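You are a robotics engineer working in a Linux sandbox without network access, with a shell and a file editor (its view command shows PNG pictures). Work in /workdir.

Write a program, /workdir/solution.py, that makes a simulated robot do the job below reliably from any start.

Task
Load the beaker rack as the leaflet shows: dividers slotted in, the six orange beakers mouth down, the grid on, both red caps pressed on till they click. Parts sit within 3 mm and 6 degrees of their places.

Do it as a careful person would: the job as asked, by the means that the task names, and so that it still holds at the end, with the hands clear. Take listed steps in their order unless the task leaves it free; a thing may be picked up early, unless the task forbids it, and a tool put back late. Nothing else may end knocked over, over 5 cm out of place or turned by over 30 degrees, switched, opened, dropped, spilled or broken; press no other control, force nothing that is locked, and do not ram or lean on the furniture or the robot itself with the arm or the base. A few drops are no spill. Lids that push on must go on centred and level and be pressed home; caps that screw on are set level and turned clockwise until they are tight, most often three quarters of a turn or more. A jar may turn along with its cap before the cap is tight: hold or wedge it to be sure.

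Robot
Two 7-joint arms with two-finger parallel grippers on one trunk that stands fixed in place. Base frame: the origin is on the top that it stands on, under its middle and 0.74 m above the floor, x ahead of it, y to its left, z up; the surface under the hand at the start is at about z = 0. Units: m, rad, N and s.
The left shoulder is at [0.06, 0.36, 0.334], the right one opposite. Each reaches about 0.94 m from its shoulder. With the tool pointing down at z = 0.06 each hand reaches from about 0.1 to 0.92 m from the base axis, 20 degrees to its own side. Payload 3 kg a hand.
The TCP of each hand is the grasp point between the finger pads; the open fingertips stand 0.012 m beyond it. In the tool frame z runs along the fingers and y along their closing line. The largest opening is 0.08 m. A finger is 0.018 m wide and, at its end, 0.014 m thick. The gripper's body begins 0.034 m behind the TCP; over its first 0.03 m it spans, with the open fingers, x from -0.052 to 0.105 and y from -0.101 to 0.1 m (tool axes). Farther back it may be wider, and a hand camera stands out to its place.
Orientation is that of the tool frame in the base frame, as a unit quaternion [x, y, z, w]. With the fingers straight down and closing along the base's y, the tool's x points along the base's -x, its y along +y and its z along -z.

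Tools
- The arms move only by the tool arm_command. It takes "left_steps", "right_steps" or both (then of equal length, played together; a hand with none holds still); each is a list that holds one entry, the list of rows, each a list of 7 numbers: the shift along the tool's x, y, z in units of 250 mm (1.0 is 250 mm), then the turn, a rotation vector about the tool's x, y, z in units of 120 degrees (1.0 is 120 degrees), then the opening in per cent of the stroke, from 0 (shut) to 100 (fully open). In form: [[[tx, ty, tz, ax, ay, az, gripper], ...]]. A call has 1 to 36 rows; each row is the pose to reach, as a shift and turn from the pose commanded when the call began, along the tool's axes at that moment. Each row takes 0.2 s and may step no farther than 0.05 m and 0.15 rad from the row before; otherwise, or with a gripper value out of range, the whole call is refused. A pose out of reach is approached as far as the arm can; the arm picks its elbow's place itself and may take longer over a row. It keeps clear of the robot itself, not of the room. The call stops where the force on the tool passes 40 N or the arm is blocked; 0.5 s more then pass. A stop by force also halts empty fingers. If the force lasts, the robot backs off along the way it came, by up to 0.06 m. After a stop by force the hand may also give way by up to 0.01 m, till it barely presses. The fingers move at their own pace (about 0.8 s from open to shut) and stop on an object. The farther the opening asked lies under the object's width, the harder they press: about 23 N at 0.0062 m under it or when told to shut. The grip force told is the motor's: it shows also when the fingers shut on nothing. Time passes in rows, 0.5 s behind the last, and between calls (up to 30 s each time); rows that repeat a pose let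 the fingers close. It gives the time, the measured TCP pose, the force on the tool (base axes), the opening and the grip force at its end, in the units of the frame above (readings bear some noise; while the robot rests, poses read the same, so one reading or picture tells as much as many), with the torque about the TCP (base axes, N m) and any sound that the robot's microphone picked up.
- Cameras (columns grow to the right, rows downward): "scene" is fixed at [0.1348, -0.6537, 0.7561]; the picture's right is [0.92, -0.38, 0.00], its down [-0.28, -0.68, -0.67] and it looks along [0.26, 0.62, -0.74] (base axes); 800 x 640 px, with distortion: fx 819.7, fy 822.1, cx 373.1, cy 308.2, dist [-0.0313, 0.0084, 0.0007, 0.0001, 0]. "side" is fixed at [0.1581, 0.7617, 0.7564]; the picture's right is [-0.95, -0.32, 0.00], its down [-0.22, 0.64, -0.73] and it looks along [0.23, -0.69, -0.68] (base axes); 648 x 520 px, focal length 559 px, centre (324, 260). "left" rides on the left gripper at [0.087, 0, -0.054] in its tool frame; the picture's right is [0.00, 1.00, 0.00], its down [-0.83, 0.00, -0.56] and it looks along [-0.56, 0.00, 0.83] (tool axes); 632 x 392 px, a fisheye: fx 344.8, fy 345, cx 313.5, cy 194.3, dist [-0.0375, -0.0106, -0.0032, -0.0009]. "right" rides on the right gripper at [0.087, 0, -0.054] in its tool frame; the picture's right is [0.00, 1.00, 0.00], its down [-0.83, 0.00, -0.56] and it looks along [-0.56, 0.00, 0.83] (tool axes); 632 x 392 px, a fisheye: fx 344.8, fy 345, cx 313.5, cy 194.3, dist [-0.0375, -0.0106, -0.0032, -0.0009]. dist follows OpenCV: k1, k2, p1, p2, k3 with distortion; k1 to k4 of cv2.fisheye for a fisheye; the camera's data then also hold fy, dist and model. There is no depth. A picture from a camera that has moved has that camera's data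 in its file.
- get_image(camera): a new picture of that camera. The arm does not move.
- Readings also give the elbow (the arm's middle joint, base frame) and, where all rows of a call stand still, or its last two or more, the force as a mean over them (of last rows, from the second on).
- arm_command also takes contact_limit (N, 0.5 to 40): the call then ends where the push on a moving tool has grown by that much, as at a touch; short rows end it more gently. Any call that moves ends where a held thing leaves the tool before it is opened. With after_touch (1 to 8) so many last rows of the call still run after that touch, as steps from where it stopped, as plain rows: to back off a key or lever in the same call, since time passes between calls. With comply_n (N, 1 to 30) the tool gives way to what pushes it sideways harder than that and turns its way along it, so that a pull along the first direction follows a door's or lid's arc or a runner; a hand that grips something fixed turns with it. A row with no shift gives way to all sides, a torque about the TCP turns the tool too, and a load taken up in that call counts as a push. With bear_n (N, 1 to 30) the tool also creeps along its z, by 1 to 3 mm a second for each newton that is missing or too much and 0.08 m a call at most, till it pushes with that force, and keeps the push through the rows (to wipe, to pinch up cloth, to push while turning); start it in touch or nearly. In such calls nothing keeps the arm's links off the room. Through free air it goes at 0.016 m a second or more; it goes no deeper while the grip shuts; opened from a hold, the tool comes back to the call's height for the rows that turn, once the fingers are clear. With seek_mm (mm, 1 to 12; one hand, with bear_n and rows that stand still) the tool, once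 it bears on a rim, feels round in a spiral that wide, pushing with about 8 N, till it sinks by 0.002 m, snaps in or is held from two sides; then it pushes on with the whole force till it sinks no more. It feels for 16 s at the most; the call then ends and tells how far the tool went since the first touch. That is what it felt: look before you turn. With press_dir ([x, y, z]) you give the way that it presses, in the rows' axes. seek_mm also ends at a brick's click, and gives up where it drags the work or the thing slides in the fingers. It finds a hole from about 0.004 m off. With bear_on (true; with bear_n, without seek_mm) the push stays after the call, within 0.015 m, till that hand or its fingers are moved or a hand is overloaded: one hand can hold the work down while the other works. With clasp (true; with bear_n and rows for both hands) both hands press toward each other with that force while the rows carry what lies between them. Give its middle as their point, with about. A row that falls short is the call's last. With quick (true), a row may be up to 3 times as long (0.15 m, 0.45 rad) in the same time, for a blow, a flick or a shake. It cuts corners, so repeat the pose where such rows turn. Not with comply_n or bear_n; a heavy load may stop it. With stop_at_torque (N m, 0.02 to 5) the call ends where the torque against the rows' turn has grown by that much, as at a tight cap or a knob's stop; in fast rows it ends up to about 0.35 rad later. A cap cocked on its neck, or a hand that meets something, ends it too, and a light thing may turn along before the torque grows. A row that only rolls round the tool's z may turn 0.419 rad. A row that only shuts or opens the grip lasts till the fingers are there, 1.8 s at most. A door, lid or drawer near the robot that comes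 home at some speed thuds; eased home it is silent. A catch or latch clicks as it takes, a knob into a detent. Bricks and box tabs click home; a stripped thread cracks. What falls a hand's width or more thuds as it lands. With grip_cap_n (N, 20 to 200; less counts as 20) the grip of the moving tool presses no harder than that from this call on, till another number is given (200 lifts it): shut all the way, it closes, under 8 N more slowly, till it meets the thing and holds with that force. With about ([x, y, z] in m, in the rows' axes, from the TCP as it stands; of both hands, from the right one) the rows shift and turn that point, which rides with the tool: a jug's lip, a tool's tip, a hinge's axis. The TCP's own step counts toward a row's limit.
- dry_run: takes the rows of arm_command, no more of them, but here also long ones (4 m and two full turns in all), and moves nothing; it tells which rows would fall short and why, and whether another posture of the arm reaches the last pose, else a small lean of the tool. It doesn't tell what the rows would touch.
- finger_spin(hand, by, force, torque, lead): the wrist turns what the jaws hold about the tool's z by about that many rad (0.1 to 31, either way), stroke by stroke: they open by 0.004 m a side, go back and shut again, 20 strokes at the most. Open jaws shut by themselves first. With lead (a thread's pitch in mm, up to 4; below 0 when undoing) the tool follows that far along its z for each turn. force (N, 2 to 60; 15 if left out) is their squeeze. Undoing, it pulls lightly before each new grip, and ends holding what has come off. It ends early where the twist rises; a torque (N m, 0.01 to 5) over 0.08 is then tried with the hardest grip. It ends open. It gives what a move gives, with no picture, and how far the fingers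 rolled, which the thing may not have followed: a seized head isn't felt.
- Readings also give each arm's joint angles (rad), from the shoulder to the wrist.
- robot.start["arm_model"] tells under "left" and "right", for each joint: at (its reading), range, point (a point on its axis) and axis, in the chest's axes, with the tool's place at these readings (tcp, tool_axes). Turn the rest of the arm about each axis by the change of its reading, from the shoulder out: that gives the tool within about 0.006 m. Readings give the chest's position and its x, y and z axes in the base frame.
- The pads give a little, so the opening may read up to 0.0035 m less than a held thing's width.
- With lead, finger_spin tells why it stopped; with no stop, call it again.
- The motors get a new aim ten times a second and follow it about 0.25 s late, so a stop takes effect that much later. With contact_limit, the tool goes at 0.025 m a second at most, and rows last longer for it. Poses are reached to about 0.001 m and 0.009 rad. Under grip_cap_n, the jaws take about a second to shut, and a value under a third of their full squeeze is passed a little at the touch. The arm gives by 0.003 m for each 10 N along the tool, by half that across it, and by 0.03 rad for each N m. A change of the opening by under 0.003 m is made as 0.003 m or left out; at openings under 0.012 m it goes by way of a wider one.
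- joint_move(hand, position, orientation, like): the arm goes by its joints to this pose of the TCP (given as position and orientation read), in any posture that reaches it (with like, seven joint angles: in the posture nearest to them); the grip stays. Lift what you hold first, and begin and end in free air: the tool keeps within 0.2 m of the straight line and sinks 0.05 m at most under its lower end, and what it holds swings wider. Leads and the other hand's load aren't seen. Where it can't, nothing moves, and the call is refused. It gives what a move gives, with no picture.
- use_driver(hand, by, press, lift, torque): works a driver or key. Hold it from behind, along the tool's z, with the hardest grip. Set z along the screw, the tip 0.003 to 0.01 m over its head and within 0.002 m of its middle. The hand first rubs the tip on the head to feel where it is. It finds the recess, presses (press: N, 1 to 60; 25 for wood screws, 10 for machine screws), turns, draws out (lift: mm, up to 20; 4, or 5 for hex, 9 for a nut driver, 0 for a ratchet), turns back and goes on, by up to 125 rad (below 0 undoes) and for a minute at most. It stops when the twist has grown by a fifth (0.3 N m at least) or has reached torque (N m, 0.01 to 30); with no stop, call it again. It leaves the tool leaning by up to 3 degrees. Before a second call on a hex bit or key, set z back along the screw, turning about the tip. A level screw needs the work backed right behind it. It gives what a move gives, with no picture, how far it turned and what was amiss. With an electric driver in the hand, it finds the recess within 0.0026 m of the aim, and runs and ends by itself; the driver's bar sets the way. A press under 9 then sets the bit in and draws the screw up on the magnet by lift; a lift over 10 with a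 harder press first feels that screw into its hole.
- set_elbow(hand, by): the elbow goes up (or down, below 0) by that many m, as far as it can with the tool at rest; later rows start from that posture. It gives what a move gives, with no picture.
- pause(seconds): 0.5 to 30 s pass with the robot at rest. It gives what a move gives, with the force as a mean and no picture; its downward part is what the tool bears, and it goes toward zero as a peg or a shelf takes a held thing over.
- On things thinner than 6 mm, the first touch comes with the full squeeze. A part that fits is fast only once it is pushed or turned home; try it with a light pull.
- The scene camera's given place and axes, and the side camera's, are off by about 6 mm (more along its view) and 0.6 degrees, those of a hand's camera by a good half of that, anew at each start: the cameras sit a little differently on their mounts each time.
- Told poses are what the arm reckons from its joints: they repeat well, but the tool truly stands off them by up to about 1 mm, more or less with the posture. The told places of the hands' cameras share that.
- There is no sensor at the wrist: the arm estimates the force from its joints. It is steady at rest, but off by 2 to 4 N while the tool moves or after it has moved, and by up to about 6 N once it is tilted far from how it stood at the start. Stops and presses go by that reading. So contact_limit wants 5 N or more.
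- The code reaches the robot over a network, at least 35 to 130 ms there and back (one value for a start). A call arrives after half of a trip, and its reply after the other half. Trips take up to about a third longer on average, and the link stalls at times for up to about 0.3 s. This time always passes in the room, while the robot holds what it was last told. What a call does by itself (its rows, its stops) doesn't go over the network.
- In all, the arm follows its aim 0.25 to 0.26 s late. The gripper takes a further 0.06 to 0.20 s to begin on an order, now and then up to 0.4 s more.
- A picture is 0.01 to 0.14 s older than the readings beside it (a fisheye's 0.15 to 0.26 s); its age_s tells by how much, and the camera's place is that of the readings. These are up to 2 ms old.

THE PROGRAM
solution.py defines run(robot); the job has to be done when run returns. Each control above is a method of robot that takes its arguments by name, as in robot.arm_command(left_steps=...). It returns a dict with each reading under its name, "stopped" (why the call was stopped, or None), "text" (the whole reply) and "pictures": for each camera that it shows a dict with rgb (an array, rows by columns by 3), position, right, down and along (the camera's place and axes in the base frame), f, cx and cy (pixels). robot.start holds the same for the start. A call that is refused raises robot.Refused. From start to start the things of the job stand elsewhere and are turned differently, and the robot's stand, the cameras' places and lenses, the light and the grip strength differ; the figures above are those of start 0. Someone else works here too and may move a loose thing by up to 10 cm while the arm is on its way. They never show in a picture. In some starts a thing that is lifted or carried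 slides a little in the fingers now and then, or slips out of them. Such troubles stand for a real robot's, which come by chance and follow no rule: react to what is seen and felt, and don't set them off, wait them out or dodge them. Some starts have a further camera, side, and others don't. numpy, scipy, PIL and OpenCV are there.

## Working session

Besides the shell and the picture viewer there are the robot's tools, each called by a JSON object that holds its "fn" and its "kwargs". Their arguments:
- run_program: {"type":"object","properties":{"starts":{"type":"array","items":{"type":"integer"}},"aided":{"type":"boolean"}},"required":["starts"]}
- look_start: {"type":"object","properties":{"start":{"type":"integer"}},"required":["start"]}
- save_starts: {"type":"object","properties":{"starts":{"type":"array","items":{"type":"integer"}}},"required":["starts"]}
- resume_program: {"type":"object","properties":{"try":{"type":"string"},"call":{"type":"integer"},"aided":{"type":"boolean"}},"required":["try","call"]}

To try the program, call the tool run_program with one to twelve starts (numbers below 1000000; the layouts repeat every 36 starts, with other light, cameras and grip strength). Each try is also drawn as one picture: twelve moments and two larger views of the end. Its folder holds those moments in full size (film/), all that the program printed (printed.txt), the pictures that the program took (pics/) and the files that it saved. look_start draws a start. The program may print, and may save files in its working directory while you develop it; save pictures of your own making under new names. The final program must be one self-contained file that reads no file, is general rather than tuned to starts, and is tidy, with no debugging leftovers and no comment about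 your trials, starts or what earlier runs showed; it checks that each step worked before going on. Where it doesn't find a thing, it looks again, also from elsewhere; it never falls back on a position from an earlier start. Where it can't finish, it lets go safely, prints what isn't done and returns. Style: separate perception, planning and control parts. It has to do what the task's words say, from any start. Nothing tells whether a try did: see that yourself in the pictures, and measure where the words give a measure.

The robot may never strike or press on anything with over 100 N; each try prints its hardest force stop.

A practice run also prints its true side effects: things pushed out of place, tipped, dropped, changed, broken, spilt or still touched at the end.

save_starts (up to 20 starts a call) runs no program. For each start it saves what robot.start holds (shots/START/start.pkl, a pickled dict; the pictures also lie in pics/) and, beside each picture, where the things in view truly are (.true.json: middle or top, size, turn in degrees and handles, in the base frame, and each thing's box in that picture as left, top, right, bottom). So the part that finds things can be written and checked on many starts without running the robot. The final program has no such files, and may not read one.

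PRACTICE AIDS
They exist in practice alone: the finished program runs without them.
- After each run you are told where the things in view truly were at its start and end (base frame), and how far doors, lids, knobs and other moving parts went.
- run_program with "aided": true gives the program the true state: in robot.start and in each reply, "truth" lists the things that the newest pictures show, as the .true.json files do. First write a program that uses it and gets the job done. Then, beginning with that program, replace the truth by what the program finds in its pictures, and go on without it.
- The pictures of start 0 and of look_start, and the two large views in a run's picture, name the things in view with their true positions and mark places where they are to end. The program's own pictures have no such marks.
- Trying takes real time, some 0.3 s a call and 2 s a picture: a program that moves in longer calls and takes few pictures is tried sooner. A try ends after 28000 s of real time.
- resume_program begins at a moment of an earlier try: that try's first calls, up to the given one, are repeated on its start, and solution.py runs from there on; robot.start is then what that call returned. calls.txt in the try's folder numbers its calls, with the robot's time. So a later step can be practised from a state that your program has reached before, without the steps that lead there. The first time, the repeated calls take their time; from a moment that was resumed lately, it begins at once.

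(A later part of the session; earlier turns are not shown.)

```bash
cd /workdir; sed -n 420,520p src/60_job.py; cat src/50_control.py
```

```text
        if not takes:
            return
        hand, takes[0].thing = self.hands[takes[0].side], bench.unseat(place)
        self.pick(takes[0], SLID)
        if hand.load:
            error = (bench.part(place).pose - hand.held().pose)[:3, 3] * (1, 1, 0)
            goal = pose(error + 0.001 * Z) @ hand.pose
            hand.slide(shift(z=0.002) @ hand.pose)
            hand.trim(goal)
            self.leave(hand, place)

    def leave(self, hand, place):
        """Let go of the load in its place, and see how it sits."""
        self.bench.seated[place] = place.pose
        self.attempt = None
        self.shed(hand, hand.load.grip.leaving, place)
        if place.shape is CAP and not hand.clicked:
            self.press(hand, place)
        self.inspect(hand, place)

    def sight(self, hand, views):
        """Bring the rack and the load's seat in the fingers up to date from the hand's own camera."""
        load, view = hand.load, hand.snap()
        if load.first and plain(load.first):
            now = in_hand(load.taken, [view], view.tool, SLIDING)
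            flow = view.project(apply(view.tool, now.skin)) - view.project(apply(view.tool, load.first.skin))
            note("  load", now.count, round(now.support, 2), between(load.first.pose, now.pose, pose(load.pose[:3, 3])), round(np.abs(flow).max(), 1))  #DEV
            if plain(now):
                slid = np.abs(flow).max() > 4 or not load.shape.round
                load.pose = now.pose @ inverse(load.first.pose) @ load.taken.pose if slid else load.taken.pose
        views.append(view.past(hand.cargo))
        return self.bench.read_rack(views)

    def press(self, hand, place):
        """Press a cap home with the shut fingertips."""
        hand.clasp(CAP)
        tips = np.array([(x, 0, FINGERTIP) for x in (-0.008, 0, 0.008)]) @ hand.pose[:3, :3].T
        tip = tips[np.argmin(tips[:, 2] - 0.0005 * np.array([0, 1, 0]))]
        tool = pose(apply(self.bench.part(place).pose, CAP_HEIGHT * Z) - tip, hand.pose[:3, :3])
        if not hand.feel(shift(z=0.012) @ tool):
            self.click(hand, shift(z=-0.012) @ tool)
        self.pilot.withdraw(hand)

    @staticmethod
    def click(hand, goal):
        """Push toward the goal, harder each time, until something clicks."""
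        for force in (20, 30, 38):
            if not hand.clicked:
                hand.feel(goal, force, 0.001)

    def inspect(self, hand, newest):
        """Check the newest part, and those of its kind before it; what sits badly is loose again."""
        bench, clicked = self.bench, hand.clicked
        hand.grip(STROKE)
        views = [hand.snap()]
        views += self.pilot.look_at(hand, bench.part(newest).skin, bench.solids(newest), CLOSE, 2, [hand.pose])
        if not bench.read_rack(views):
            self.find_rack(hand)
        if newest.shape is CAP and clicked:
            return
        if not bench.read_seat(newest, views, 0):
            raise Loss(bench.unseat(newest))
        self.unclicked += newest.shape is CAP
        for place in [place for place in bench.seated if place.shape is newest.shape is not CAP]:
            if place is not newest:
                bench.read_seat(place, views, 0.0015)
            aside, rise = bench.misplacement(place)
            if aside > (0.007 if place.shape is BEAKER else SEAT_SHIFT) or rise > SEAT_RISE:
                bench.unseat(place)
                raise Setback(f"a {place.shape.name} does not sit in its place")

    def undone(self):
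        """What is left to do, in words."""
        left = [f"{len(self.bench.vacant(shape))} x {shape.name} not in place" for shape in ORDER if self.bench.vacant(shape)]
        left += [f"a {place.shape.name} is not in the middle of its place"
                 for place in self.bench.seated if self.bench.misplacement(place)[0] > 0.003]
        return left + [f"{self.unclicked} x cap on its pin without a click"] * (self.unclicked > 0)


def run(robot):
    job = Job(robot)
    try:
        job.run()
    except GiveUp as reason:
        print(f"Stopped: {reason}.")
        with contextlib.suppress(GiveUp):
            job.persist(job.let_go, 2)
    print("Not done: " + "; ".join(job.undone()) if job.undone() else "The rack is loaded.")
# =============================================================================
# Control
# =============================================================================

ROWS_PER_CALL = 36
ROW_SHIFT = 0.25
ROW_TURN = 120 * DEGREE
TOUCH = 8
WIDE_SWING = 1.6
ELBOW_DRIFT = 0.3


class Link:
    """The robot's tools, with the newest readings kept."""

    def __init__(self, robot):
        self.robot = robot
        self.readings = robot.start

    def call(self, tool, **arguments):
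        try:
            reply = getattr(self.robot, tool)(**arguments)
        except self.robot.Refused as refusal:
            raise Refusal(f"{tool} was refused: {refusal}") from refusal
        if "left_position" in reply:
            self.readings = reply
        return reply


@dataclass(eq=False)
class Load(Thing):
    """A held thing, with its pose in the tool frame."""

    width: float = 0.0
    source: np.ndarray = None   # the pose of the tool when it was taken
    taken: Thing = None         # how it was meant to sit in the fingers
    first: Sighting = None      # how the hand's own camera saw it then
    usual: bool = True          # whether it was taken upright and from above
    refusals: int = 0           # how often it would not go into its place

    @property
    def grip(self):
        return Grip(inverse(self.pose), self.width)


class Hand:
    """One arm with its gripper and camera."""

    def __init__(self, link, side):
        self.link, self.side = link, side
        self.arm = Arm(link.readings, side)
        self.camera = Camera(link.readings["pictures"][side])
        self.asked = STROKE
        self.load = None
        self.clicked = False

    def reading(self, name):
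        return self.link.readings[f"{self.side}_{name}"]

    @property
    def pose(self):
        return pose(self.reading("position"), Rotation.from_quat(self.reading("orientation")).as_matrix())

    @property
    def width(self):
        return self.reading("width")

    @property
    def angles(self):
        return np.array(self.reading("joint angles"))

    @property
    def posture(self):
        """The joint angles for the tool's pose with the elbow up."""
        (angles,), (room,) = self.arm.solve([self.pose])
        return angles if room > -0.08 and abs(angles[6] - self.angles[6]) < math.pi else self.angles

    def check(self, reply, goal):
        """Raise a setback if the load is gone, or the arm ended astray; tell whether a force stopped it."""
        self.clicked |= any(sound in str(reply.get("heard")) for sound in ("snap", "click"))
        if self.load and ("left the tool" in str(reply["stopped"]) or self.width < 0.5 * self.load.width):
            load, self.load = self.load, None
            raise Loss(Thing(load.shape, self.pose @ load.pose))
        distance, angle = gap(goal, self.pose)
        if not reply["stopped"] and (distance > 0.012 or angle > 0.08):
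            raise Setback(f"the {self.side} arm fell short of its aim")
        return bool(reply["stopped"])

    def follow(self, poses, **options):
        """Go through the poses; tell whether the arm was stopped on the way."""
        poses = list(poses)
        while poses:
            rows, local = [], inverse(self.pose)
            while poses and len(rows) < ROWS_PER_CALL:
                step = untwist(local @ poses[0])
                if np.linalg.norm(step[3:]) > 2.9:
                    break
                rows.append([*step[:3] / ROW_SHIFT, *step[3:] / ROW_TURN, 100 * self.asked / STROKE])
                goal = poses.pop(0)
            steps = {f"{self.side}_steps": [np.array(rows).tolist()]}
            if self.check(self.link.call("arm_command", **steps, **options), goal):
                return True
        return False

    def move(self, poses):
        """Go through the poses in free air, and come to rest."""
        if self.follow([*poses, poses[-1], poses[-1]]):
            raise Setback(f"the {self.side} arm met something")

    def slide(self, goal, stride=0.025):
        self.move(line(self.pose, goal, stride))

    def trim(self, goal):
        """Slide to the goal, and again while the load is off to a side."""
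        for _ in range(4):
            self.slide(goal)
            if np.abs(apply(goal, self.load.skin) - self.held().skin)[:, :2].max() < 0.0006:
                return

    def glide(self, postures):
        """Go by rows along the way that the joints would take from the first posture through the others."""
        self.move([*self.arm.forward(self.arm.sweep(postures))[0]])

    def swing(self, angles):
        """Go by the joints to a posture, or by rows where the robot will not."""
        if abs(angles[0] - self.angles[0]) > WIDE_SWING:
            self.swing((angles + self.angles) / 2)
        goal = self.arm.forward(np.array([angles]))[0][0]
        orientation = Rotation.from_matrix(goal[:3, :3]).as_quat()
        try:
            reply = self.link.call("joint_move", hand=self.side, position=goal[:3, 3].tolist(),
                                   orientation=orientation.tolist(), like=angles.tolist())
        except Refusal:
            self.glide([self.angles, angles])
            return
        if self.check(reply, goal):
            raise Setback(f"the {self.side} arm met something")

    def feel(self, goal, limit=TOUCH, stride=0.01):
        """Go slowly toward the goal; tell whether something was touched on the way."""
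        return self.follow([*line(self.pose, goal, stride), goal, goal], contact_limit=limit)

    def grip(self, opening, **options):
        self.asked = opening
        self.follow([self.pose] * 3, **options)

    def clasp(self, shape):
        """Shut the fingers on a thing; the thin-walled beakers get a gentle grip."""
        self.grip(0, grip_cap_n=20 if shape is BEAKER else 200)

    def release(self, opening):
        self.load = None
        self.grip(opening)

    def snap(self):
        """A picture from the hand's camera, with the camera's pose as the tool's readings give it."""
        picture = self.link.call("get_image", camera=self.side)["pictures"][self.side]
        axes = np.array([picture["right"], picture["down"], picture["along"]]).T
        turned = Rotation.from_matrix(axes @ CAMERA_MOUNT[:3, :3].T).as_matrix()
        return View(self.camera, picture["rgb"], pose(self.reading("position"), turned), self.width)

    @property
    def cargo(self):
        """The solids of the load in the tool frame."""
        return self.load.solids if self.load else []

    def held(self):
        """The load where it now is."""
        return Thing(self.load.shape, self.pose @ self.load.pose)

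    def solids(self, margin):
        return self.arm.solids(self.angles, self.width, margin) + (self.held().solids if self.load else [])


class Pilot:
    """Moves the hands about over the bench, clear of its things and of each other."""

    def __init__(self, hands, bench):
        self.hands, self.bench = hands, bench

    def other(self, hand):
        return self.hands[opposite(hand.side)]

    def airspace(self, hand):
        other = self.other(hand)
        obstacles = [slab(self.bench.height()), *self.bench.tall(), *other.solids(ARM_MARGIN * self.parked(other))]
        return Space(hand.arm, obstacles, max(hand.width, hand.asked), hand.cargo)

    def travel(self, hand, goal):
        """Go by the joints, which is quick but strays a little; with a load or in a tight spot by rows."""
        space = self.airspace(hand)
        route = None if hand.load else space.route(hand.angles, goal)
        for planned, angles in itertools.pairwise([hand.angles, *(route or ())]):
            if space.free(hand.arm.sweep([hand.angles, angles])).min() < SWING_MARGIN - 0.003:
                self.glide(hand, space, [planned, angles])
            elif np.abs(angles - hand.angles).max() > 0.02:
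                hand.swing(angles)
        if route is None:
            route = space.route(hand.posture, goal)
            if route is None:
                raise Impasse(f"the {hand.side} hand has no clear way")
            self.glide(hand, space, [hand.posture, *route])

    def glide(self, hand, space, postures):
        """Go by rows, in which the arm lets its elbow drift."""
        self.raise_elbow(hand, space)
        hand.glide(postures)
        self.raise_elbow(hand, space)

    @staticmethod
    def raise_elbow(hand, space):
        """Bring a drifted elbow back up, if the tool stays about where it is meanwhile."""
        if np.abs(hand.posture - hand.angles).max() > ELBOW_DRIFT:
            angles = np.linspace(hand.angles, hand.posture, 9)
            stray = np.abs(hand.arm.forward(angles)[0] - hand.pose)[:, :3, 3].max()
            note("  elbow", hand.angles, hand.posture, stray, space.free(angles).min())  #DEV
            if stray < 0.025 and space.free(angles).min() > GLIDE_MARGIN:
                hand.swing(hand.posture)

    @staticmethod
    def parked(hand):
        return gap(hand.pose, parking(hand.arm))[0] < 0.02

    def park(self, hand):
        if not self.parked(hand):
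            self.withdraw(hand)
            self.travel(hand, parking(hand.arm))

    def above(self, hand, tool, load=None):
        """The pose from which the hand comes down to this pose of its tool."""
        load = load or hand.load
        return hovering(tool, Space(hand.arm, [], STROKE, load.solids if load else []).skin, self.bench.height())

    def withdraw(self, hand):
        """Rise from among the things."""
        skin, height = self.airspace(hand).skin, self.bench.height()
        if lowest(hand.pose, skin) < height + HEADROOM - 0.005:
            start, top = hand.pose, hovering(hand.pose, skin, height)
            middle = backed_off(start, BACK_OFF)
            hand.move(line(start, middle, 0.008) + line(middle, top, 0.02))

    def look_from(self, hand, tool):
        self.travel(hand, tool)
        hand.move([hand.pose])
        return hand.snap().past(hand.cargo)

    def tour(self, hand, tools):
        """Views from those of the tool poses to which there is a clear way, and back from which as well."""
        views = []
        for tool, angles in zip(tools, hand.arm.solve(tools)[0]):
            if self.airspace(hand).route(angles, parking(hand.arm)):
                with contextlib.suppress(Impasse):
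                    views.append(self.look_from(hand, tool))
        return views

    def look_at(self, hand, points, blockers, distance, count, taken=(), aside=False):
        """Views of the points from several directions."""
        space = self.airspace(hand)
        options = vantages(space, points.mean(0), distance, aside or bool(hand.load))
        if not len(options):
            return []
        blockers = blockers + self.other(hand).solids(0)
        return self.tour(hand, viewpoints(options, space, hand.camera, points, blockers, count, taken))

    def onlooker(self, target, distance):
        """The hand that has the most places to look at the target from, with the other one parked."""
        around = [slab(self.bench.height()), *self.bench.tall()]
        hand = max(self.hands.values(),
                   key=lambda hand: len(vantages(Space(hand.arm, around), target, distance)) * (1.5 - self.parked(hand) / 2))
        self.park(self.other(hand))
        self.withdraw(hand)
        hand.asked = STROKE
        hand.move([hand.pose])
        return hand
```

```bash
cd /workdir; sed -n 1,360p src/40_planning.py
```

```text
# =============================================================================
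# Planning
# =============================================================================

JOINT_MARGINS = np.array([0.1, 0.1, 0.1, 0.03, 0.1, 0.12, 0.2])
STRETCHED_ELBOW = 0.95
LINK_RADIUS = 0.06
RAISED_POSTURES = ((-0.3, 0, 2.5, 0, 0.95), (-0.45, 0, 2.3, 0, 1.3), (-0.7, 0, 2.3, 0, 1.55))
STRIDE, SWING = 0.035, 0.13
HEADROOM = 0.034
SWING_MARGIN, GLIDE_MARGIN = 0.03, 0.012
BACK_OFF = 0.03
PARTING = 0.06
HUB = np.array([0.36, 0, 0])
STEEP = 0.45
LYING = 92
TIGHT = 0.0015
ROOMY = 1.8
ARM_MARGIN = 0.022


class Arm:
    """The kinematics of one arm, with its elbow kept above the line to the wrist."""

    def __init__(self, start, side):
        model = start["arm_model"][side]
        chest = pose(start["chest position"], np.array(start["chest axes"]).T)
        self.rest = np.array(model["at"])
        self.limits = np.array(model["range"])
        self.points = apply(chest, model["point"])
        self.axes = unit(np.array(model["axis"]) @ chest[:3, :3].T)
        self.tool = chest @ pose(model["tcp"], np.array(model["tool_axes"]).T)
        self.spins = np.zeros((7, 1, 4, 4))     # how each joint's turn moves a point
        self.spins[:, 0, :3, :3] = np.cross(np.eye(3), self.axes[:, None])
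        self.spins[:, 0, :3, 3] = np.cross(self.points, self.axes)
        self.shoulder = self.points[1]
        self.sense = np.sign(self.axes[0, 2])   # the arms are mirror images of each other

    def forward(self, angles):
        """Tool poses, joint points and joint axes for rows of joint angles."""
        turns = (angles - self.rest).T[..., None, None]
        joints = np.eye(4) + np.sin(turns) * self.spins + (1 - np.cos(turns)) * (self.spins @ self.spins)
        frames = np.stack(list(itertools.accumulate(joints, np.matmul)), 1)
        points, axes = ((frames[..., :3, :3] @ vectors[..., None])[..., 0] for vectors in (self.points, self.axes))
        return frames[:, -1] @ self.tool, points + frames[..., :3, 3], axes

    def azimuth(self, points):
        away = np.asarray(points)[..., :2] - self.shoulder[:2]
        return np.arctan2(away[..., 1], away[..., 0])

    def solve(self, poses):
        """Joint angles for the poses, and by how much they stay inside their limits."""
        poses = np.asarray(poses)
        azimuth = self.azimuth(poses[:, :3, 3])
        angles = np.tile([0, 0.1, 0, 2.2, 0, 0.8, 0], (len(poses), 1))
        angles[:, 0] = self.sense * azimuth
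        angles[:, 6] = self.sense * (azimuth - np.arctan2(-poses[:, 0, 1], poses[:, 1, 1]))
        moving = [0, 1, 3, 4, 5, 6]
        for _ in range(20):
            tools, points, axes = self.forward(angles)
            spin = np.cross(tools[:, :3, :3], poses[:, :3, :3], axis=1).sum(2) / 2
            error = np.c_[(poses - tools)[:, :3, 3], 0.3 * spin]
            if np.abs(error).max() < 1e-6:
                break
            rows = np.concatenate([np.cross(axes, tools[:, None, :3, 3] - points), 0.3 * axes], 2)
            rows = rows[:, moving]
            normal = rows @ rows.transpose(0, 2, 1) + 1e-4 * np.eye(6)
            step = np.linalg.solve(normal, rows @ error[:, :, None])[:, :, 0]
            angles[:, moving] += step / np.maximum(1, np.abs(step).max(1, keepdims=True) / 0.4)
            angles[:, 3] = np.clip(angles[:, 3], 0.6, 3.3)
        middle = self.limits[6].mean()
        angles[:, 6] = wrap(angles[:, 6] - middle) + middle
        room = np.minimum(angles - self.limits[:, 0], self.limits[:, 1] - angles) - JOINT_MARGINS
        room = np.minimum(room.min(1), angles[:, 3] - STRETCHED_ELBOW)
        return angles, np.where(np.abs(tools - poses).max((1, 2)) < 1e-3, room, -1)

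    def sweep(self, postures):
        """Rows of joint angles after the first posture through the others, in steps that the tool may take."""
        fine = np.vstack([np.linspace(a, b, 20, endpoint=False) for a, b in zip(postures, postures[1:])] + postures[-1:])
        tools = self.forward(fine)[0]
        turned = Rotation.from_matrix(tools[:, :3, :3])
        steps = np.max([np.linalg.norm(np.diff(tools[:, :3, 3], axis=0), axis=1) / STRIDE,
                        (turned[1:] * turned[:-1].inv()).magnitude() / SWING,
                        np.abs(np.diff(fine, axis=0)).max(1) / (1.5 * SWING)], axis=0)
        way = np.r_[0, np.cumsum(steps + 1e-4)]
        return np.array([np.interp(way[-1] * ease(way[-1]), way, joint) for joint in fine.T]).T

    def balls(self, angles):
        """Centres of the balls that cover the links; the first six cover the upper arm."""
        tools, points, axes = self.forward(angles)
        shoulder, upper, elbow, wrist, flange = (points[:, k] for k in (1, 2, 3, 4, 6))
        forearm, inward, along = -self.sense * axes[:, 4], self.sense * axes[:, 5], tools[:, :3, 2]
        centres = [shoulder + side * axes[:, 1] for side in (0, 0.072, -0.072)]
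        centres += [shoulder + part * (upper - shoulder) for part in (0.33, 0.62, 0.9)]
        centres += [elbow + side * axes[:, 3] for side in (0.055, -0.055)]
        centres += [wrist + back * forearm for back in (0.32, 0.25, 0.18)]
        centres += [wrist + 0.1 * forearm + 0.06 * inward, wrist + 0.072 * inward, wrist]
        centres += [flange - back * along for back in (0.05, 0.135)]
        return np.stack(centres, 1)

    def solids(self, angles, opening, margin=ARM_MARGIN):
        angles = np.array([angles])
        hand = placed(hand_solids(opening), self.forward(angles)[0][0])
        return grown(hand + [Solid.ball(centre, LINK_RADIUS) for centre in self.balls(angles)[0]], margin)


def slab(height):
    return Solid.box((-1, 2), (-2, 2), (-1, height))


def nearest(clouds, solids, ample=0.04):
    """For each cloud of points the distance to the nearest solid, up to `ample`."""
    points = np.ascontiguousarray(clouds.reshape(-1, 3).T)
    distances = np.full(points.shape[1], ample)
    bounds = np.array([solid.bounds for solid in solids]) + [[-ample], [ample]]
    for k in np.flatnonzero(((bounds[:, 0] < points.max(1)) & (bounds[:, 1] > points.min(1))).all(1)):
        close = np.flatnonzero(((points > bounds[k, 0, :, None]) & (points < bounds[k, 1, :, None])).all(0))
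        if len(close):
            distances[close] = np.minimum(distances[close], solids[k].distance(points[:, close].T))
    return distances.reshape(len(clouds), -1).min(1)


@dataclass
class Space:
    """What one arm has to keep clear of, and what it carries (in the tool frame)."""

    arm: Arm
    obstacles: list
    opening: float = STROKE
    load: list = field(default_factory=list)

    @cached_property
    def skin(self):
        return np.vstack([hand_skin(round(self.opening, 3))] + [solid.skin(0.012) for solid in self.load])

    def free(self, angles, ample=0.04):
        """For each row of joint angles, the distance to the nearest obstacle, up to `ample`."""
        links = nearest(self.arm.balls(angles)[:, 8:], self.obstacles, LINK_RADIUS + ample) - LINK_RADIUS
        return np.minimum(nearest(carried(self.skin, self.arm.forward(angles)[0]), self.obstacles, ample), links)

    def clearance(self, poses):
        """For each pose: the room left to the joints, and to the obstacles."""
        angles, room = self.arm.solve(poses)
        free = np.full(len(angles), -1.0)
        if (room > 0).any():
            free[room > 0] = self.free(angles[room > 0])
        return room, free

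    def route(self, start, goal):
        """Postures that lead clear of everything from the start's joint angles to the goal's pose, or None."""
        (end,), (room,) = self.arm.solve([goal])
        if room < 0 or self.free(end[None])[0] < 0:
            return None
        for margin in (SWING_MARGIN, GLIDE_MARGIN):
            for postures in self._detours(np.array([start, end])):
                if self.passable([start, *postures, end], margin):
                    return [*postures, end]
        for first, last in itertools.product(self._exits(start), self._exits(end)):
            for postures in self._detours(np.array([first, last])):
                if self.passable([first, *postures, last], GLIDE_MARGIN):
                    return [first, *postures, last, end]
        return None

    def passable(self, postures, margin):
        """Whether the way through the postures keeps the margin, or soon gains it from a tight end."""
        angles = self.arm.sweep(postures)
        first, last = self.free(np.array([postures[0], postures[-1]]))
        rows = np.arange(len(angles))
        needed = np.minimum(margin, np.minimum(first + 0.003 * rows, last + 0.003 * rows[::-1]) - 0.003)
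        return (self.free(angles) > needed).all()

    def _exits(self, angles):
        """Postures in the roomiest spots nearby to which a straight way leads from this one."""
        tool = self.arm.forward(angles[None])[0][0]
        ways = unit(np.array([*itertools.product((-1, 0, 1), (-1, 0, 1), (0, 1)), -tool[:3, 2]]))
        options, room = self.arm.solve([pose(length * way) @ tool for way in ways for length in (0.1, 0.2)])
        options = options[room > 0]
        if len(options):
            options = options[np.argsort(-self.free(options, 0.15))]
        return list(itertools.islice((option for option in options if self.passable([angles, option], 0.004)), 3))

    def _detours(self, ends):
        """Postures to pass between the two ends, from none to the widest detour."""
        yield []
        tools = self.arm.forward(ends)[0]
        inward = unit((HUB - tools[:, :3, 3]) * (1, 1, 0))
        for rise, aside in ((0.03, 0), (0.06, 0), (0.03, 0.06), (0.1, 0), (0.06, 0.12), (0.16, 0), (0.12, 0.2), (0.24, 0)):
            angles, room = self.arm.solve([pose(rise * Z + aside * way) @ tool for way, tool in zip(inward, tools)])
            yield from (angles[:1][room[:1] > 0], angles[1:][room[1:] > 0], angles[room > 0])
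        for posture in RAISED_POSTURES:
            raised = np.c_[ends[:, :1], [posture] * 2, ends[:, 6:]]
            yield from ([raised.mean(0)], raised[:1], raised[1:], raised)
        first, _, third, elbow, *wrist = ends[0]
        for bend in (min(elbow, 2.1), min(elbow, 1.7)):     # with the upper arm upright, a wound shoulder unwinds
            yield [np.array([first + part * third, 0, (1 - part) * third, bend, *wrist]) for part in (0, 1)]


def ease(count):
    """Fractions of a way of `count` full steps, with a gentle start and end."""
    steps = np.array([0.4] + [1.0] * max(0, math.ceil(count - 0.8)) + [0.4])
    return np.cumsum(steps) / steps.sum()


def line(start, goal, stride):
    """Poses along the straight way from start to goal."""
    step = untwist(inverse(start) @ goal)
    count = max(np.linalg.norm(step[:3]) / stride, np.linalg.norm(step[3:]) / SWING)
    return [start @ twist(step * part) for part in ease(count)]


def parking(arm):
    """Where a hand waits out of the other's way."""
    sign = np.sign(arm.shoulder[1])
    return shift(0.33, 0.66 * sign, 0.34) @ downward(45 * DEGREE * sign)


# ---- where to look from -----------------------------------------------------

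def gaze(target, yaw, pitch, distance, aim=(0, 0)):
    """The tool pose that has the target at that distance from its camera, at the aim in its picture."""
    tool = downward(yaw, pitch)
    tool[:3, 3] = target - apply(tool @ CAMERA_MOUNT, distance * unit(np.r_[aim, 1]))
    return tool


def vantages(space, target, distance, aside=False):
    """Clear tool poses from which the camera sees the target: in the middle, or also to a side."""
    aims = ((0, 0), (0.75, 0), (-0.75, 0), (0.6, 0.3), (-0.6, 0.3)) if aside else ((0, 0),)
    poses = np.array([gaze(target, yaw * DEGREE, pitch * DEGREE, reach * distance, aim)
                      for yaw in range(0, 360, 15) for pitch in (-10, 5, 20, 32)
                      for reach in (1, 1.15, 1.35, 1.6) for aim in aims])
    room, free = space.clearance(poses)
    return poses[(room > 0.08) & (free > HEADROOM) & (poses[:, 0, 3] > 0.03)]


def viewpoints(poses, space, camera, points, blockers, count, taken=()):
    """Those of the tool poses that show the points best, from directions unlike each other and those taken."""
    points = points[::len(points) // 40 + 1]
    target = points.mean(0)
    eyes = (poses @ camera.mount)[:, :3, 3] - target
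    blockers = [solid for solid in blockers if solid.distance(target) < 0.3]
    shown = np.array([Viewpoint(camera, tool, space.opening).past(space.load).shows(points, blockers).mean()
                      for tool in poses])
    broadside = (unit(eyes) @ np.linalg.inv(np.cov(points.T) + 1e-5 * np.eye(3)) * unit(eyes)).sum(1)
    merit = 1.5 * shown - 3 * np.linalg.norm(eyes, axis=1) + 0.2 * np.log(broadside)
    directions, chosen = [unit(apply(tool, camera.mount[:3, 3]) - target) for tool in taken], []
    for _ in range(count):
        apart = np.min([np.linalg.norm(unit(eyes) - direction, axis=1) for direction in directions] or [0], axis=0)
        chosen.append(np.argmax(merit + np.minimum(apart, 0.9)))
        directions.append(unit(eyes[chosen[-1]]))
    return by_roll(poses[sorted(set(chosen))], space.arm)


def spread_out(poses, arm, count):
    """Some of the tool poses that differ most in their turn."""
    turned = Rotation.from_matrix(poses[:, :3, :3])
    low = 3 * poses[:, 2, 3]
    chosen = [np.argmin(low)]
    while len(chosen) < count:
        apart = np.min([(turned * turned[k].inv()).magnitude() for k in chosen], axis=0)
        chosen.append(np.argmax(apart - low))
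    return by_roll(poses[sorted(set(chosen))], arm)


def by_roll(poses, arm):
    return poses[np.argsort(arm.solve(poses)[0][:, 6])]


# ---- how to hold things -----------------------------------------------------

@dataclass(eq=False)
class Grip:
    """A tool pose in the frame of a thing, the thing's width there, and how awkward it is.

    With `graze` the fingertips go down to what the thing lies on; `play` is how much
    narrower the thing may turn out as the fingers shut.
    """

    tool: np.ndarray
    width: float
    cost: float = 0.0
    graze: bool = False
    play: float = 0.0045

    @property
    def taking(self):
        return min(STROKE, self.width + (0.012 if self.graze else 0.015))

    @property
    def leaving(self):
        return min(STROKE, max(0.014, self.width + 0.008))


def fitting(shape, grips):
    """The grips in which the hand stays clear of the thing itself."""
    return [grip for grip in grips
            if nearest(apply(grip.tool, hand_skin(round(grip.leaving, 3)))[None], shape.solids)[0] > 0.0005]


@cache
def usual_grips(shape):
    """The grips from above."""
    holds = {LONG_DIVIDER: [(x, 0.049, 0, DIVIDER_THICKNESS, 20 * abs(x)) for x in (0, 0.012, -0.012, 0.05, -0.05)],
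             SHORT_DIVIDER: [(sign * x, 0.05, 0, DIVIDER_THICKNESS, 25 * x)
                             for x in (0.018, 0.027, 0.036) for sign in (1, -1)],
             BEAKER: [(0, 0.074, 0, 0.048, 0), (0, 0.081, 0, 0.048, 0.9)],
             GRID: [(0, 0.021, math.pi / 2, 0.06, 0), (0, 0.021, 0, 0.012, 0.3)],
             CAP: [(0, 0.016, 0, 0.02, 0), (0, 0.021, 0, 0.02, 1.3)]}[shape]
    grips = []
    for (x, z, yaw, width, cost), pitch in itertools.product(holds, [*range(-40, 40, 8), *range(40, 57, 4)]):
        tool = downward(yaw, pitch * DEGREE)
        dip = lowest(tool, skin_of(finger_solids(width), 1)) + FINGERTIP
        toll = (pitch / 40) ** 2 + max(0, -pitch / 120)
        grips.append(Grip(shift(x, 0, z - dip * (shape is CAP)) @ tool, width, cost + toll))
    return fitting(shape, grips)


@cache
def other_grips(shape):
    """The grips for things that have fallen over."""
    sweep = [downward(0, pitch * DEGREE) for pitch in range(0, 360, 15)]
    if shape is BEAKER:
        holds = [(0.068, 0, 0.048), (0.055, 0.006, 0.05), (0.04, 0.014, 0.051), (0.015, 0.006, 0.054)]
        return fitting(shape, [Grip(shift(z=z) @ tool @ shift(z=-back), width, 1) for z, back, width in holds for tool in sweep])
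    if shape is CAP:
        grips = [Grip(pose(shape.middle) @ tool @ shift(z=-back), CAP_HEIGHT, 1 + 100 * back)
                 for back in (0.005, 0.008, 0.0105) for tool in sweep]
        for skew, pitch in itertools.product(np.radians(np.arange(22.5, 180, 22.5)), (60, 90, 120)):
            tool = pose(shape.middle) @ turn(X, skew) @ downward(0, pitch * DEGREE) @ shift(z=-0.008)
            grips.append(Grip(tool, CAP_HEIGHT * (math.sin(skew) + abs(math.cos(skew))), 2.5, play=0.012))
        return fitting(shape, grips)
    if shape is GRID:
        stem = [(shift(x, 0, GRID_PLATE / 2) @ tool, 0.022) for x in (0.108, 0.116) for tool in sweep]
        rim = [(shift(x, y, GRID_PLATE / 2) @ turn(X, math.pi / 2) @ tool, GRID_PLATE)
               for x, y in ((0.118, 0), *itertools.product((0, 0.0535, -0.0535), (0.04,))) for tool in sweep]
        return fitting(shape, [Grip(tool @ shift(z=-back), width, 1) for tool, width in stem + rim for back in (0, 0.005)])
    half, middle = shape.solids[0].half[0] - 0.008, DIVIDER_HEIGHT / 2
    stations = np.linspace(-half, half, 9)
    rim = [(x, z) for x in stations for z in (0.007, DIVIDER_HEIGHT - 0.007)] + [(half, middle), (-half, middle)]
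    grips = [Grip(shift(x, 0, z) @ tool, DIVIDER_THICKNESS, 0.8 + 8 * abs(x)) for x, z in rim for tool in sweep]
    for x, pitch, roll, flip in itertools.product(stations, (0, 15, -15, 30, -30), (0, 9, -9, 18, -18), (0, math.pi)):
        tool = shift(x, 0, middle) @ turn(X, math.pi / 2) @ downward(flip) @ turn(Y, pitch * DEGREE) @ turn(X, roll * DEGREE)
        tips = apply(tool, [(along, across, FINGERTIP) for along in (0.009, -0.009) for across in (middle, -middle)])
        depth = tips[:, 1].reshape(2, 2).max(0).min() - DIVIDER_THICKNESS / 2
        grips.append(Grip(shift(y=-depth) @ tool, DIVIDER_HEIGHT * math.cos(roll * DEGREE),
                          1 + 8 * abs(x) + 0.05 * abs(pitch) + 0.05 * abs(roll), graze=True))
    return fitting(shape, grips)


@cache
def spins(shape):
    """The turns about its own axis that leave a thing as it is."""
    return np.array([turn(Z, angle) for angle in np.arange(0, 2 * math.pi - 0.01, shape.symmetry or 10 * DEGREE)])


def backed_off(tools, distance):
    """The tools drawn back along their pads, as steeply upward as that goes."""
    closing = tools[..., :3, 1]
    backed = tools.copy()
    backed[..., :3, 3] += distance * unit(Z - closing * closing[..., 2:])
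```

```bash
cd /workdir; sed -n 360,680p src/40_planning.py
```

```text
    backed[..., :3, 3] += distance * unit(Z - closing * closing[..., 2:])
    return backed


def lowest(tools, skin):
    return (tools[..., 2, :3] @ skin.T).min(-1) + tools[..., 2, 3]


def hovering(tools, skin, height):
    """The tools backed off and raised until the skin passes over that height."""
    raised = backed_off(tools, BACK_OFF)
    raised[..., 2, 3] += np.maximum(0, height + HEADROOM - lowest(raised, skin))
    return raised


# ---- what to do next --------------------------------------------------------

@dataclass(eq=False)
class Take:
    """An arm's hold on a thing; `tool` is the grip's pose with the spin that suits the thing where it is."""

    side: str
    thing: Thing
    grip: Grip
    tool: np.ndarray = None
    mark: float = 0.0


@dataclass(eq=False)
class Move:
    """A thing's way to a pose: into its place, to the other hand's grip, or else onto the table."""

    take: Take
    goal: np.ndarray
    mark: float
    place: Place = None
    partner: Grip = None


@dataclass(eq=False)
class Drag:
    """Shut fingertips on a thing that cannot be gripped where it lies, and the way to draw it along."""

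    side: str
    thing: Thing
    tool: np.ndarray
    way: np.ndarray
    mark: float


def best(options):
    return max(options, key=lambda option: option.mark, default=None)


def opposite(side):
    return SIDES[1 - SIDES.index(side)]


class Planner:
    """Chooses things, arms, grips and goals."""

    def __init__(self, arms, bench):
        self.arms, self.bench = arms, bench
        self.parked = {side: arm.solids(arm.solve([parking(arm)])[0][0], STROKE) for side, arm in arms.items()}
        self.shunned = []

    def shun(self, side, tool):
        """Remember a pose at which an arm met with trouble."""
        self.shunned.append((side, tool))

    def next_move(self, shape):
        """The best thing of a shape to take next, and where to bring it."""
        things = self.bench.lying(shape)
        things = [thing for thing in things if self.bench.on_rack(thing)] or things
        usual = self.takes(things, usual_grips(shape))
        return self.seating(usual) or self.roundabout(usual + self.takes(things, other_grips(shape)))

    def roundabout(self, takes):
        if takes and takes[0].thing.shape.round:
            moves = (self.relay([take for take in takes if take.thing is thing])
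                     for thing in dict.fromkeys(take.thing for take in takes))
            return next(filter(None, moves), None)
        return self.seating(takes) or self.handover(takes)

    def rate(self, side, shape, poses, grips, jaws, near):
        """Marks (grips by poses of a thing) for the room that a hand has among the near solids, and on its way."""
        arm, bench = self.arms[side], self.bench
        tools = poses[None] @ np.array([grip.tool for grip in grips])[:, None]
        marks = np.full(tools.shape[:2], -np.inf)
        steep = tools[..., 2, 2] < -STEEP
        room = np.full(marks.shape, -1.0)
        if steep.any():
            room[steep] = arm.solve(tools[steep])[1]
        near, height = near + [slab(0)], bench.height()
        high = [slab(height), *bench.tall(), *self.parked[opposite(side)]]
        for row in np.flatnonzero((room > 0).any(1)):
            grip, columns = grips[row], np.flatnonzero(room[row] > 0)
            there = backed_off(tools[row, columns], 0.004 * grip.graze)
            low = Space(arm, near, getattr(grip, jaws))
            free = nearest(carried(low.skin, there), near, 0.02)
            free[nearest(carried(skin_of(finger_solids(grip.width)[::3], 0.004), there), near, 0.02) < 0] = -1
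            if not (free > TIGHT).any():
                continue
            columns, there, free = (values[free > TIGHT] for values in (columns, there, free))
            above = Space(arm, high, STROKE, placed(shape.solids, inverse(grip.tool)))
            top = hovering(there, above.skin, height)
            free = np.minimum(free, low.clearance(there)[1])
            for passed in (backed_off(there, BACK_OFF / 2), backed_off(there, BACK_OFF), (there + top) / 2):
                free = np.minimum(free, nearest(carried(low.skin, passed), near, 0.02))
                local = np.linalg.inv(poses[columns]) @ passed
                free[nearest(carried(low.skin, local), shape.solids) < 0] = -1
            top_room, top_free = above.clearance(top)
            least = np.minimum(room[row, columns], top_room)
            mark = 2 * np.minimum(free / 0.008, 1) + np.minimum(least / 0.25, 1) + 5 * np.minimum(free, 0.02) + 0.1 * least
            mark -= np.maximum(0, np.linalg.norm(there[:, :3, 3] - arm.shoulder, axis=1) - 0.55)
            marks[row, columns] = np.where((free > TIGHT) & (top_room > 0.02) & (top_free > 0.012), mark, -np.inf)
        for tool in (tool for troubled, tool in self.shunned if troubled == side):
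            apart = np.linalg.norm(tools[..., :3, :3] - tool[:3, :3], axis=(2, 3))
            marks -= 1.2 * np.exp(-(apart / 0.6) ** 2) * (np.linalg.norm((tools - tool)[..., :3, 3], axis=2) < 0.03)
        return marks

    def takes(self, things, grips, without=()):
        """For each arm, thing and grip the best spin, the best first."""
        found = []
        for side, thing in itertools.product(self.arms, things if grips else []):
            turned = spins(thing.shape)
            marks = self.rate(side, thing.shape, thing.pose @ turned, grips, "taking", self.bench.solids(thing, *without))
            found += [Take(side, thing, grip, turned[row.argmax()] @ grip.tool, row.max() - grip.cost)
                      for grip, row in zip(grips, marks) if row.max() > -np.inf]
        return sorted(found, key=lambda take: -take.mark)

    def moves(self, takes, poses, without=(), place=None):
        """For the takes that can leave their thing at one of the poses, the best of those poses.

        At a place in the rack it is better if the camera faces the rack's middle.
        """
        found = []
        for side in self.arms:
            own = [take for take in takes if take.side == side]
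            grips = list(dict.fromkeys(take.grip for take in own))
            if own:
                near = self.bench.solids(*(take.thing for take in own), *without)
                marks = self.rate(side, own[0].thing.shape, poses, grips, "leaving", near)
                tools = poses[None] @ np.array([grip.tool for grip in grips])[:, None]
                outward = ((tools[..., :3, 3] - self.bench.rack.middle) * tools[..., :3, 0]).sum(-1)
                rows = dict(zip(grips, marks + 3 * outward.clip(-0.1, 0.1) * bool(place)))
                found += [Move(take, poses[rows[take.grip].argmax()], take.mark + rows[take.grip].max(), place)
                          for take in own if rows[take.grip].max() > -np.inf]
        return found

    def due(self, shape, without):
        """The vacant places, but for those whose part would hem in another of them."""
        bench, places = self.bench, self.bench.vacant(shape)

        def access(place, filled):
            near = bench.solids(*without) + [s for other in filled if other is not place for s in bench.part(other).solids]
            poses = bench.part(place).pose @ spins(shape)
            return max(self.rate(side, shape, poses, usual_grips(shape), "leaving", near).max() for side in self.arms)

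        needs = {place: min(ROOMY, access(place, []) - 0.3)
                 for place in places if len(places) > 1 and access(place, places) < ROOMY}
        return [place for place in places
                if all(place is other or access(other, [place]) >= need for other, need in needs.items())] or places

    def seating(self, takes, without=()):
        """Share out the vacant places among the things, and begin with the hardest pair that is due."""
        if not takes:
            return None
        bench, things = self.bench, list(dict.fromkeys(take.thing for take in takes))
        staying = [thing for thing in bench.loose if thing not in [*things, *without]]
        places, table = bench.vacant(things[0].shape), []
        for place in places:
            part = bench.part(place)
            open_ = all(thing.distance(part.skin).min() > 0 for thing in staying)
            moves = self.moves(takes, part.pose @ spins(place.shape), without, place) if open_ else []
            table.append([best(move for move in moves if move.take.thing is thing) for thing in things])
        marks = np.array([[move.mark if move else -100 for move in row] for row in table])
        if marks.max() == -100:
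            return None
        due = self.due(things[0].shape, [*things, *without])
        marks += 20 * np.array([[place in due] for place in places]) - 2 * marks.max(1, keepdims=True).clip(0)
        pairs = [table[row][column] for row, column in zip(*linear_sum_assignment(marks, maximize=True))]
        return min((move for move in pairs if move and move.place in due), key=lambda move: move.mark, default=None)

    def spots(self, thing):
        """Bare places on the table for a thing, the handiest first."""
        bare = self.bench.bare
        room = footprint(self.bench.solids(thing), bare, 0.004)
        reach = np.abs(bare[:, 0] - 0.37) + 0.5 * np.abs(bare[:, 1])
        order = np.argsort(reach + np.linalg.norm(bare - thing.middle, axis=1) - 5 * np.minimum(room, 0.11))
        return bare[order[room[order] > 0.055]]

    def relay(self, takes):
        """Set a round thing down on bare table: upright, or else lying so that it can be stood up next."""
        thing = takes[0].thing
        shape, spots = thing.shape, self.spots(thing)[:36:2]
        tilts = (-14, 14) if shape is BEAKER else (-24, -12, 12, 24)
        for angles, spot in itertools.product([(0,), tilts], spots):
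            move = best(self.moves(takes, rests(shape, spot, angles)))
            if move and self.seating(self.takes([Thing(shape, pose(spot))], usual_grips(shape), [thing]), [thing]):
                return move
        for angle, spot in itertools.product((LYING, 105, 118)[:1 + 2 * (shape is CAP)], spots[:6]):
            for goal in rests(shape, spot, (-angle, angle))[::3]:
                move = best(self.moves(takes, goal[None]))
                onward = self.takes([Thing(shape, resting(shape, goal))], other_grips(shape), [thing]) if move else []
                if self.moves(onward, rests(shape, spot, (0, *tilts)), [thing]):
                    return move
        return None

    def drag(self, thing):
        """The way to draw a thing to where it can be taken, or at least toward more room; None if there is none."""
        bench, skin, near = self.bench, thing.skin, self.bench.solids(thing)
        ways = np.array([length * turn(Z, angle * DEGREE)[:3, 0] for angle in range(0, 360, 24) for length in (0.04, 0.08, 0.15)])
        start, *rooms = (nearest(skin + part * ways[:, None], near, 0.1) for part in np.linspace(0, 1, 7))
        astray = np.linalg.norm(thing.middle + ways[:, None] - bench.bare, axis=2).min(1) - thing.middle[2]
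        gains = rooms[-1] - astray - 0.3 * np.linalg.norm(thing.middle + ways - self.spots(thing)[0], axis=1)
        open_ = (np.min(rooms, axis=0) > np.minimum(start, 0.002) - 0.002) & (astray < 0.05)
        drags = filter(None, (self.fingertip(thing, ways[k]) for k in np.argsort(-gains) if open_[k]))
        first = None
        for drag in itertools.islice(drags, 14):
            first = first or drag
            with bench.supposing(thing, Thing(thing.shape, pose(drag.way) @ thing.pose)):
                if self.next_move(thing.shape):
                    return drag
        return first

    def fingertip(self, thing, way):
        """The best hand and pose to draw a thing along that way, or None."""
        skin, near = thing.skin, self.bench.solids(thing)
        points = skin[np.argsort(0.3 * np.linalg.norm((skin - thing.middle)[:, :2], axis=1) - skin[:, 2])[:24:8]]
        attitudes = np.array([downward(yaw * DEGREE, pitch * DEGREE) for yaw in range(0, 360, 15) for pitch in (0, 20, -20)])
        tools = np.vstack([pose(point) @ attitudes @ shift(z=-FINGERTIP) for point in points])
        options = []
        for side, arm in self.arms.items():
            space = Space(arm, near, 0)
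            passed = [pose(part * way + 0.004 * Z) @ tools for part in (0, 1, 0.33, 0.67)]
            passed += [hovering(low, space.skin, self.bench.height()) for low in passed[:2]]
            room, free = np.min([space.clearance(poses) for poses in passed], axis=0)
            free = np.minimum(free, nearest(carried(BODY_SKIN, tools), thing.solids))
            marks = 100 * np.minimum(free, 0.012) + np.minimum(room, 0.3) - 5 * tools[:, 2, 2]
            options += [Drag(side, thing, tools[k], way, marks[k]) for k in np.flatnonzero((room > 0.03) & (free > 0.003))]
        return best(options)

    def handover(self, takes):
        """Pass a divider or the grid to the other hand, which takes it from above."""
        if not takes:
            return None
        shape, gone = takes[0].thing.shape, [take.thing for take in takes]
        grips = usual_grips(shape)
        seats = np.vstack([self.bench.rack.pose @ place.pose @ spins(shape) for place in self.bench.vacant(shape)])
        seat_marks = {side: self.rate(side, shape, seats, grips, "leaving", self.bench.solids(*gone)).max(1)
                      for side in self.arms}
        pairs = []
        for take in takes[:150]:
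            holder = placed(hand_solids(take.grip.taking), take.grip.tool)
            for grip, mark in zip(grips, seat_marks[opposite(take.side)]):
                for spin in spins(shape) if mark > -np.inf else ():
                    partner = Grip(spin @ grip.tool, grip.width)
                    free = nearest(apply(partner.tool, hand_skin(partner.taking))[None], holder, 0.02)[0]
                    if free > 0.008:
                        pairs.append(Move(take, None, take.mark + mark - grip.cost + 100 * free, partner=partner))
        for move in sorted(pairs, key=lambda pair: -pair.mark)[:40]:
            move.goal = self.meeting(move)
            if move.goal is not None:
                return move
        return None

    def meeting(self, move):
        """A pose in the air at which both hands can hold the thing without crossing the arms, or None."""
        bench, shape, side = self.bench, move.take.thing.shape, move.take.side
        holder, taker = self.arms[side], self.arms[opposite(side)]
        first, second = move.take.grip.tool[:3, 2], move.partner.tool[:3, 2]
        upright = pose(rotation=Rotation.align_vectors([-Z], [first + second])[0].as_matrix()) @ pose(-shape.middle)
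        poses = np.array([shift(x, y, bench.height() + z) @ turn(Z, yaw * DEGREE) @ upright
                          for x in (0.32, 0.4) for y in (-0.12, 0, 0.12) for z in (0.11, 0.16) for yaw in range(0, 360, 15)])
        poses = poses[poses[:, :3, :3] @ unit(second - first) @ unit(holder.shoulder - taker.shoulder) > 0.2]
        around = [slab(bench.height()), *bench.tall()]
        held = placed(shape.solids, inverse(move.take.grip.tool))
        rooms = []
        for arm, grip, load in ((holder, move.take.grip, held), (taker, move.partner, [])):
            room, free = Space(arm, around, STROKE, load).clearance(poses @ grip.tool)
            rooms.append(np.where(free > SWING_MARGIN, np.minimum(room, 0.3), -1))
        room = np.min(rooms, axis=0)
        for index in np.argsort(0.5 * poses[:, 2, 3] - room)[:min(20, np.sum(room > 0.08))]:
            thing = placed(shape.solids, poses[index])
            ways = [arm.solve([poses[index] @ grip.tool @ shift(z=-back) for back in (0, 0.5 * PARTING, PARTING)])
                    for arm, grip in ((holder, move.take.grip), (taker, move.partner))]
            (leaving, left), (coming, reached) = ways
            links = nearest(taker.balls(coming)[:, 6:], holder.solids(leaving[0], STROKE, 0), 0.1) - LINK_RADIUS
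            giving, taking = holder.solids(leaving[0], move.take.grip.taking, 0), taker.solids(coming[0], move.partner.width, 0)
            hands = Space(taker, giving, move.partner.taking).free(coming)
            if (min(left.min(), reached.min()) > 0.03 and links.min() > 0.015 and hands.min() > 0.006
                    and Space(holder, around + taking + thing).route(leaving[-1], parking(holder))
                    and Space(taker, around + giving + thing, move.partner.taking).route(coming[-1], parking(taker))):
                return poses[index]
        return None


def rests(shape, spot, angles):
    """Poses of a round thing that touches the table at a spot, leaning by these degrees to all sides."""
    leaning = np.array([turn(Y, angle * DEGREE) @ pose(-shape.middle) for angle in angles])
    leaning[:, 2, 3] -= lowest(leaning, shape.skin)
    return (pose(spot) @ spins(shape)[:, None] @ leaning).reshape(-1, 4, 4)


def resting(shape, matrix):
    """Where a round thing comes to rest that is let go at this pose."""
    if lean(matrix) < 1:
        return pose(matrix[:3, 3] * (1, 1, 0))
    options = rests(shape, apply(matrix, shape.middle) * (1, 1, 0), (LYING,))
    return options[np.argmax(options[:, :3, 2] @ matrix[:3, 2])]
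```

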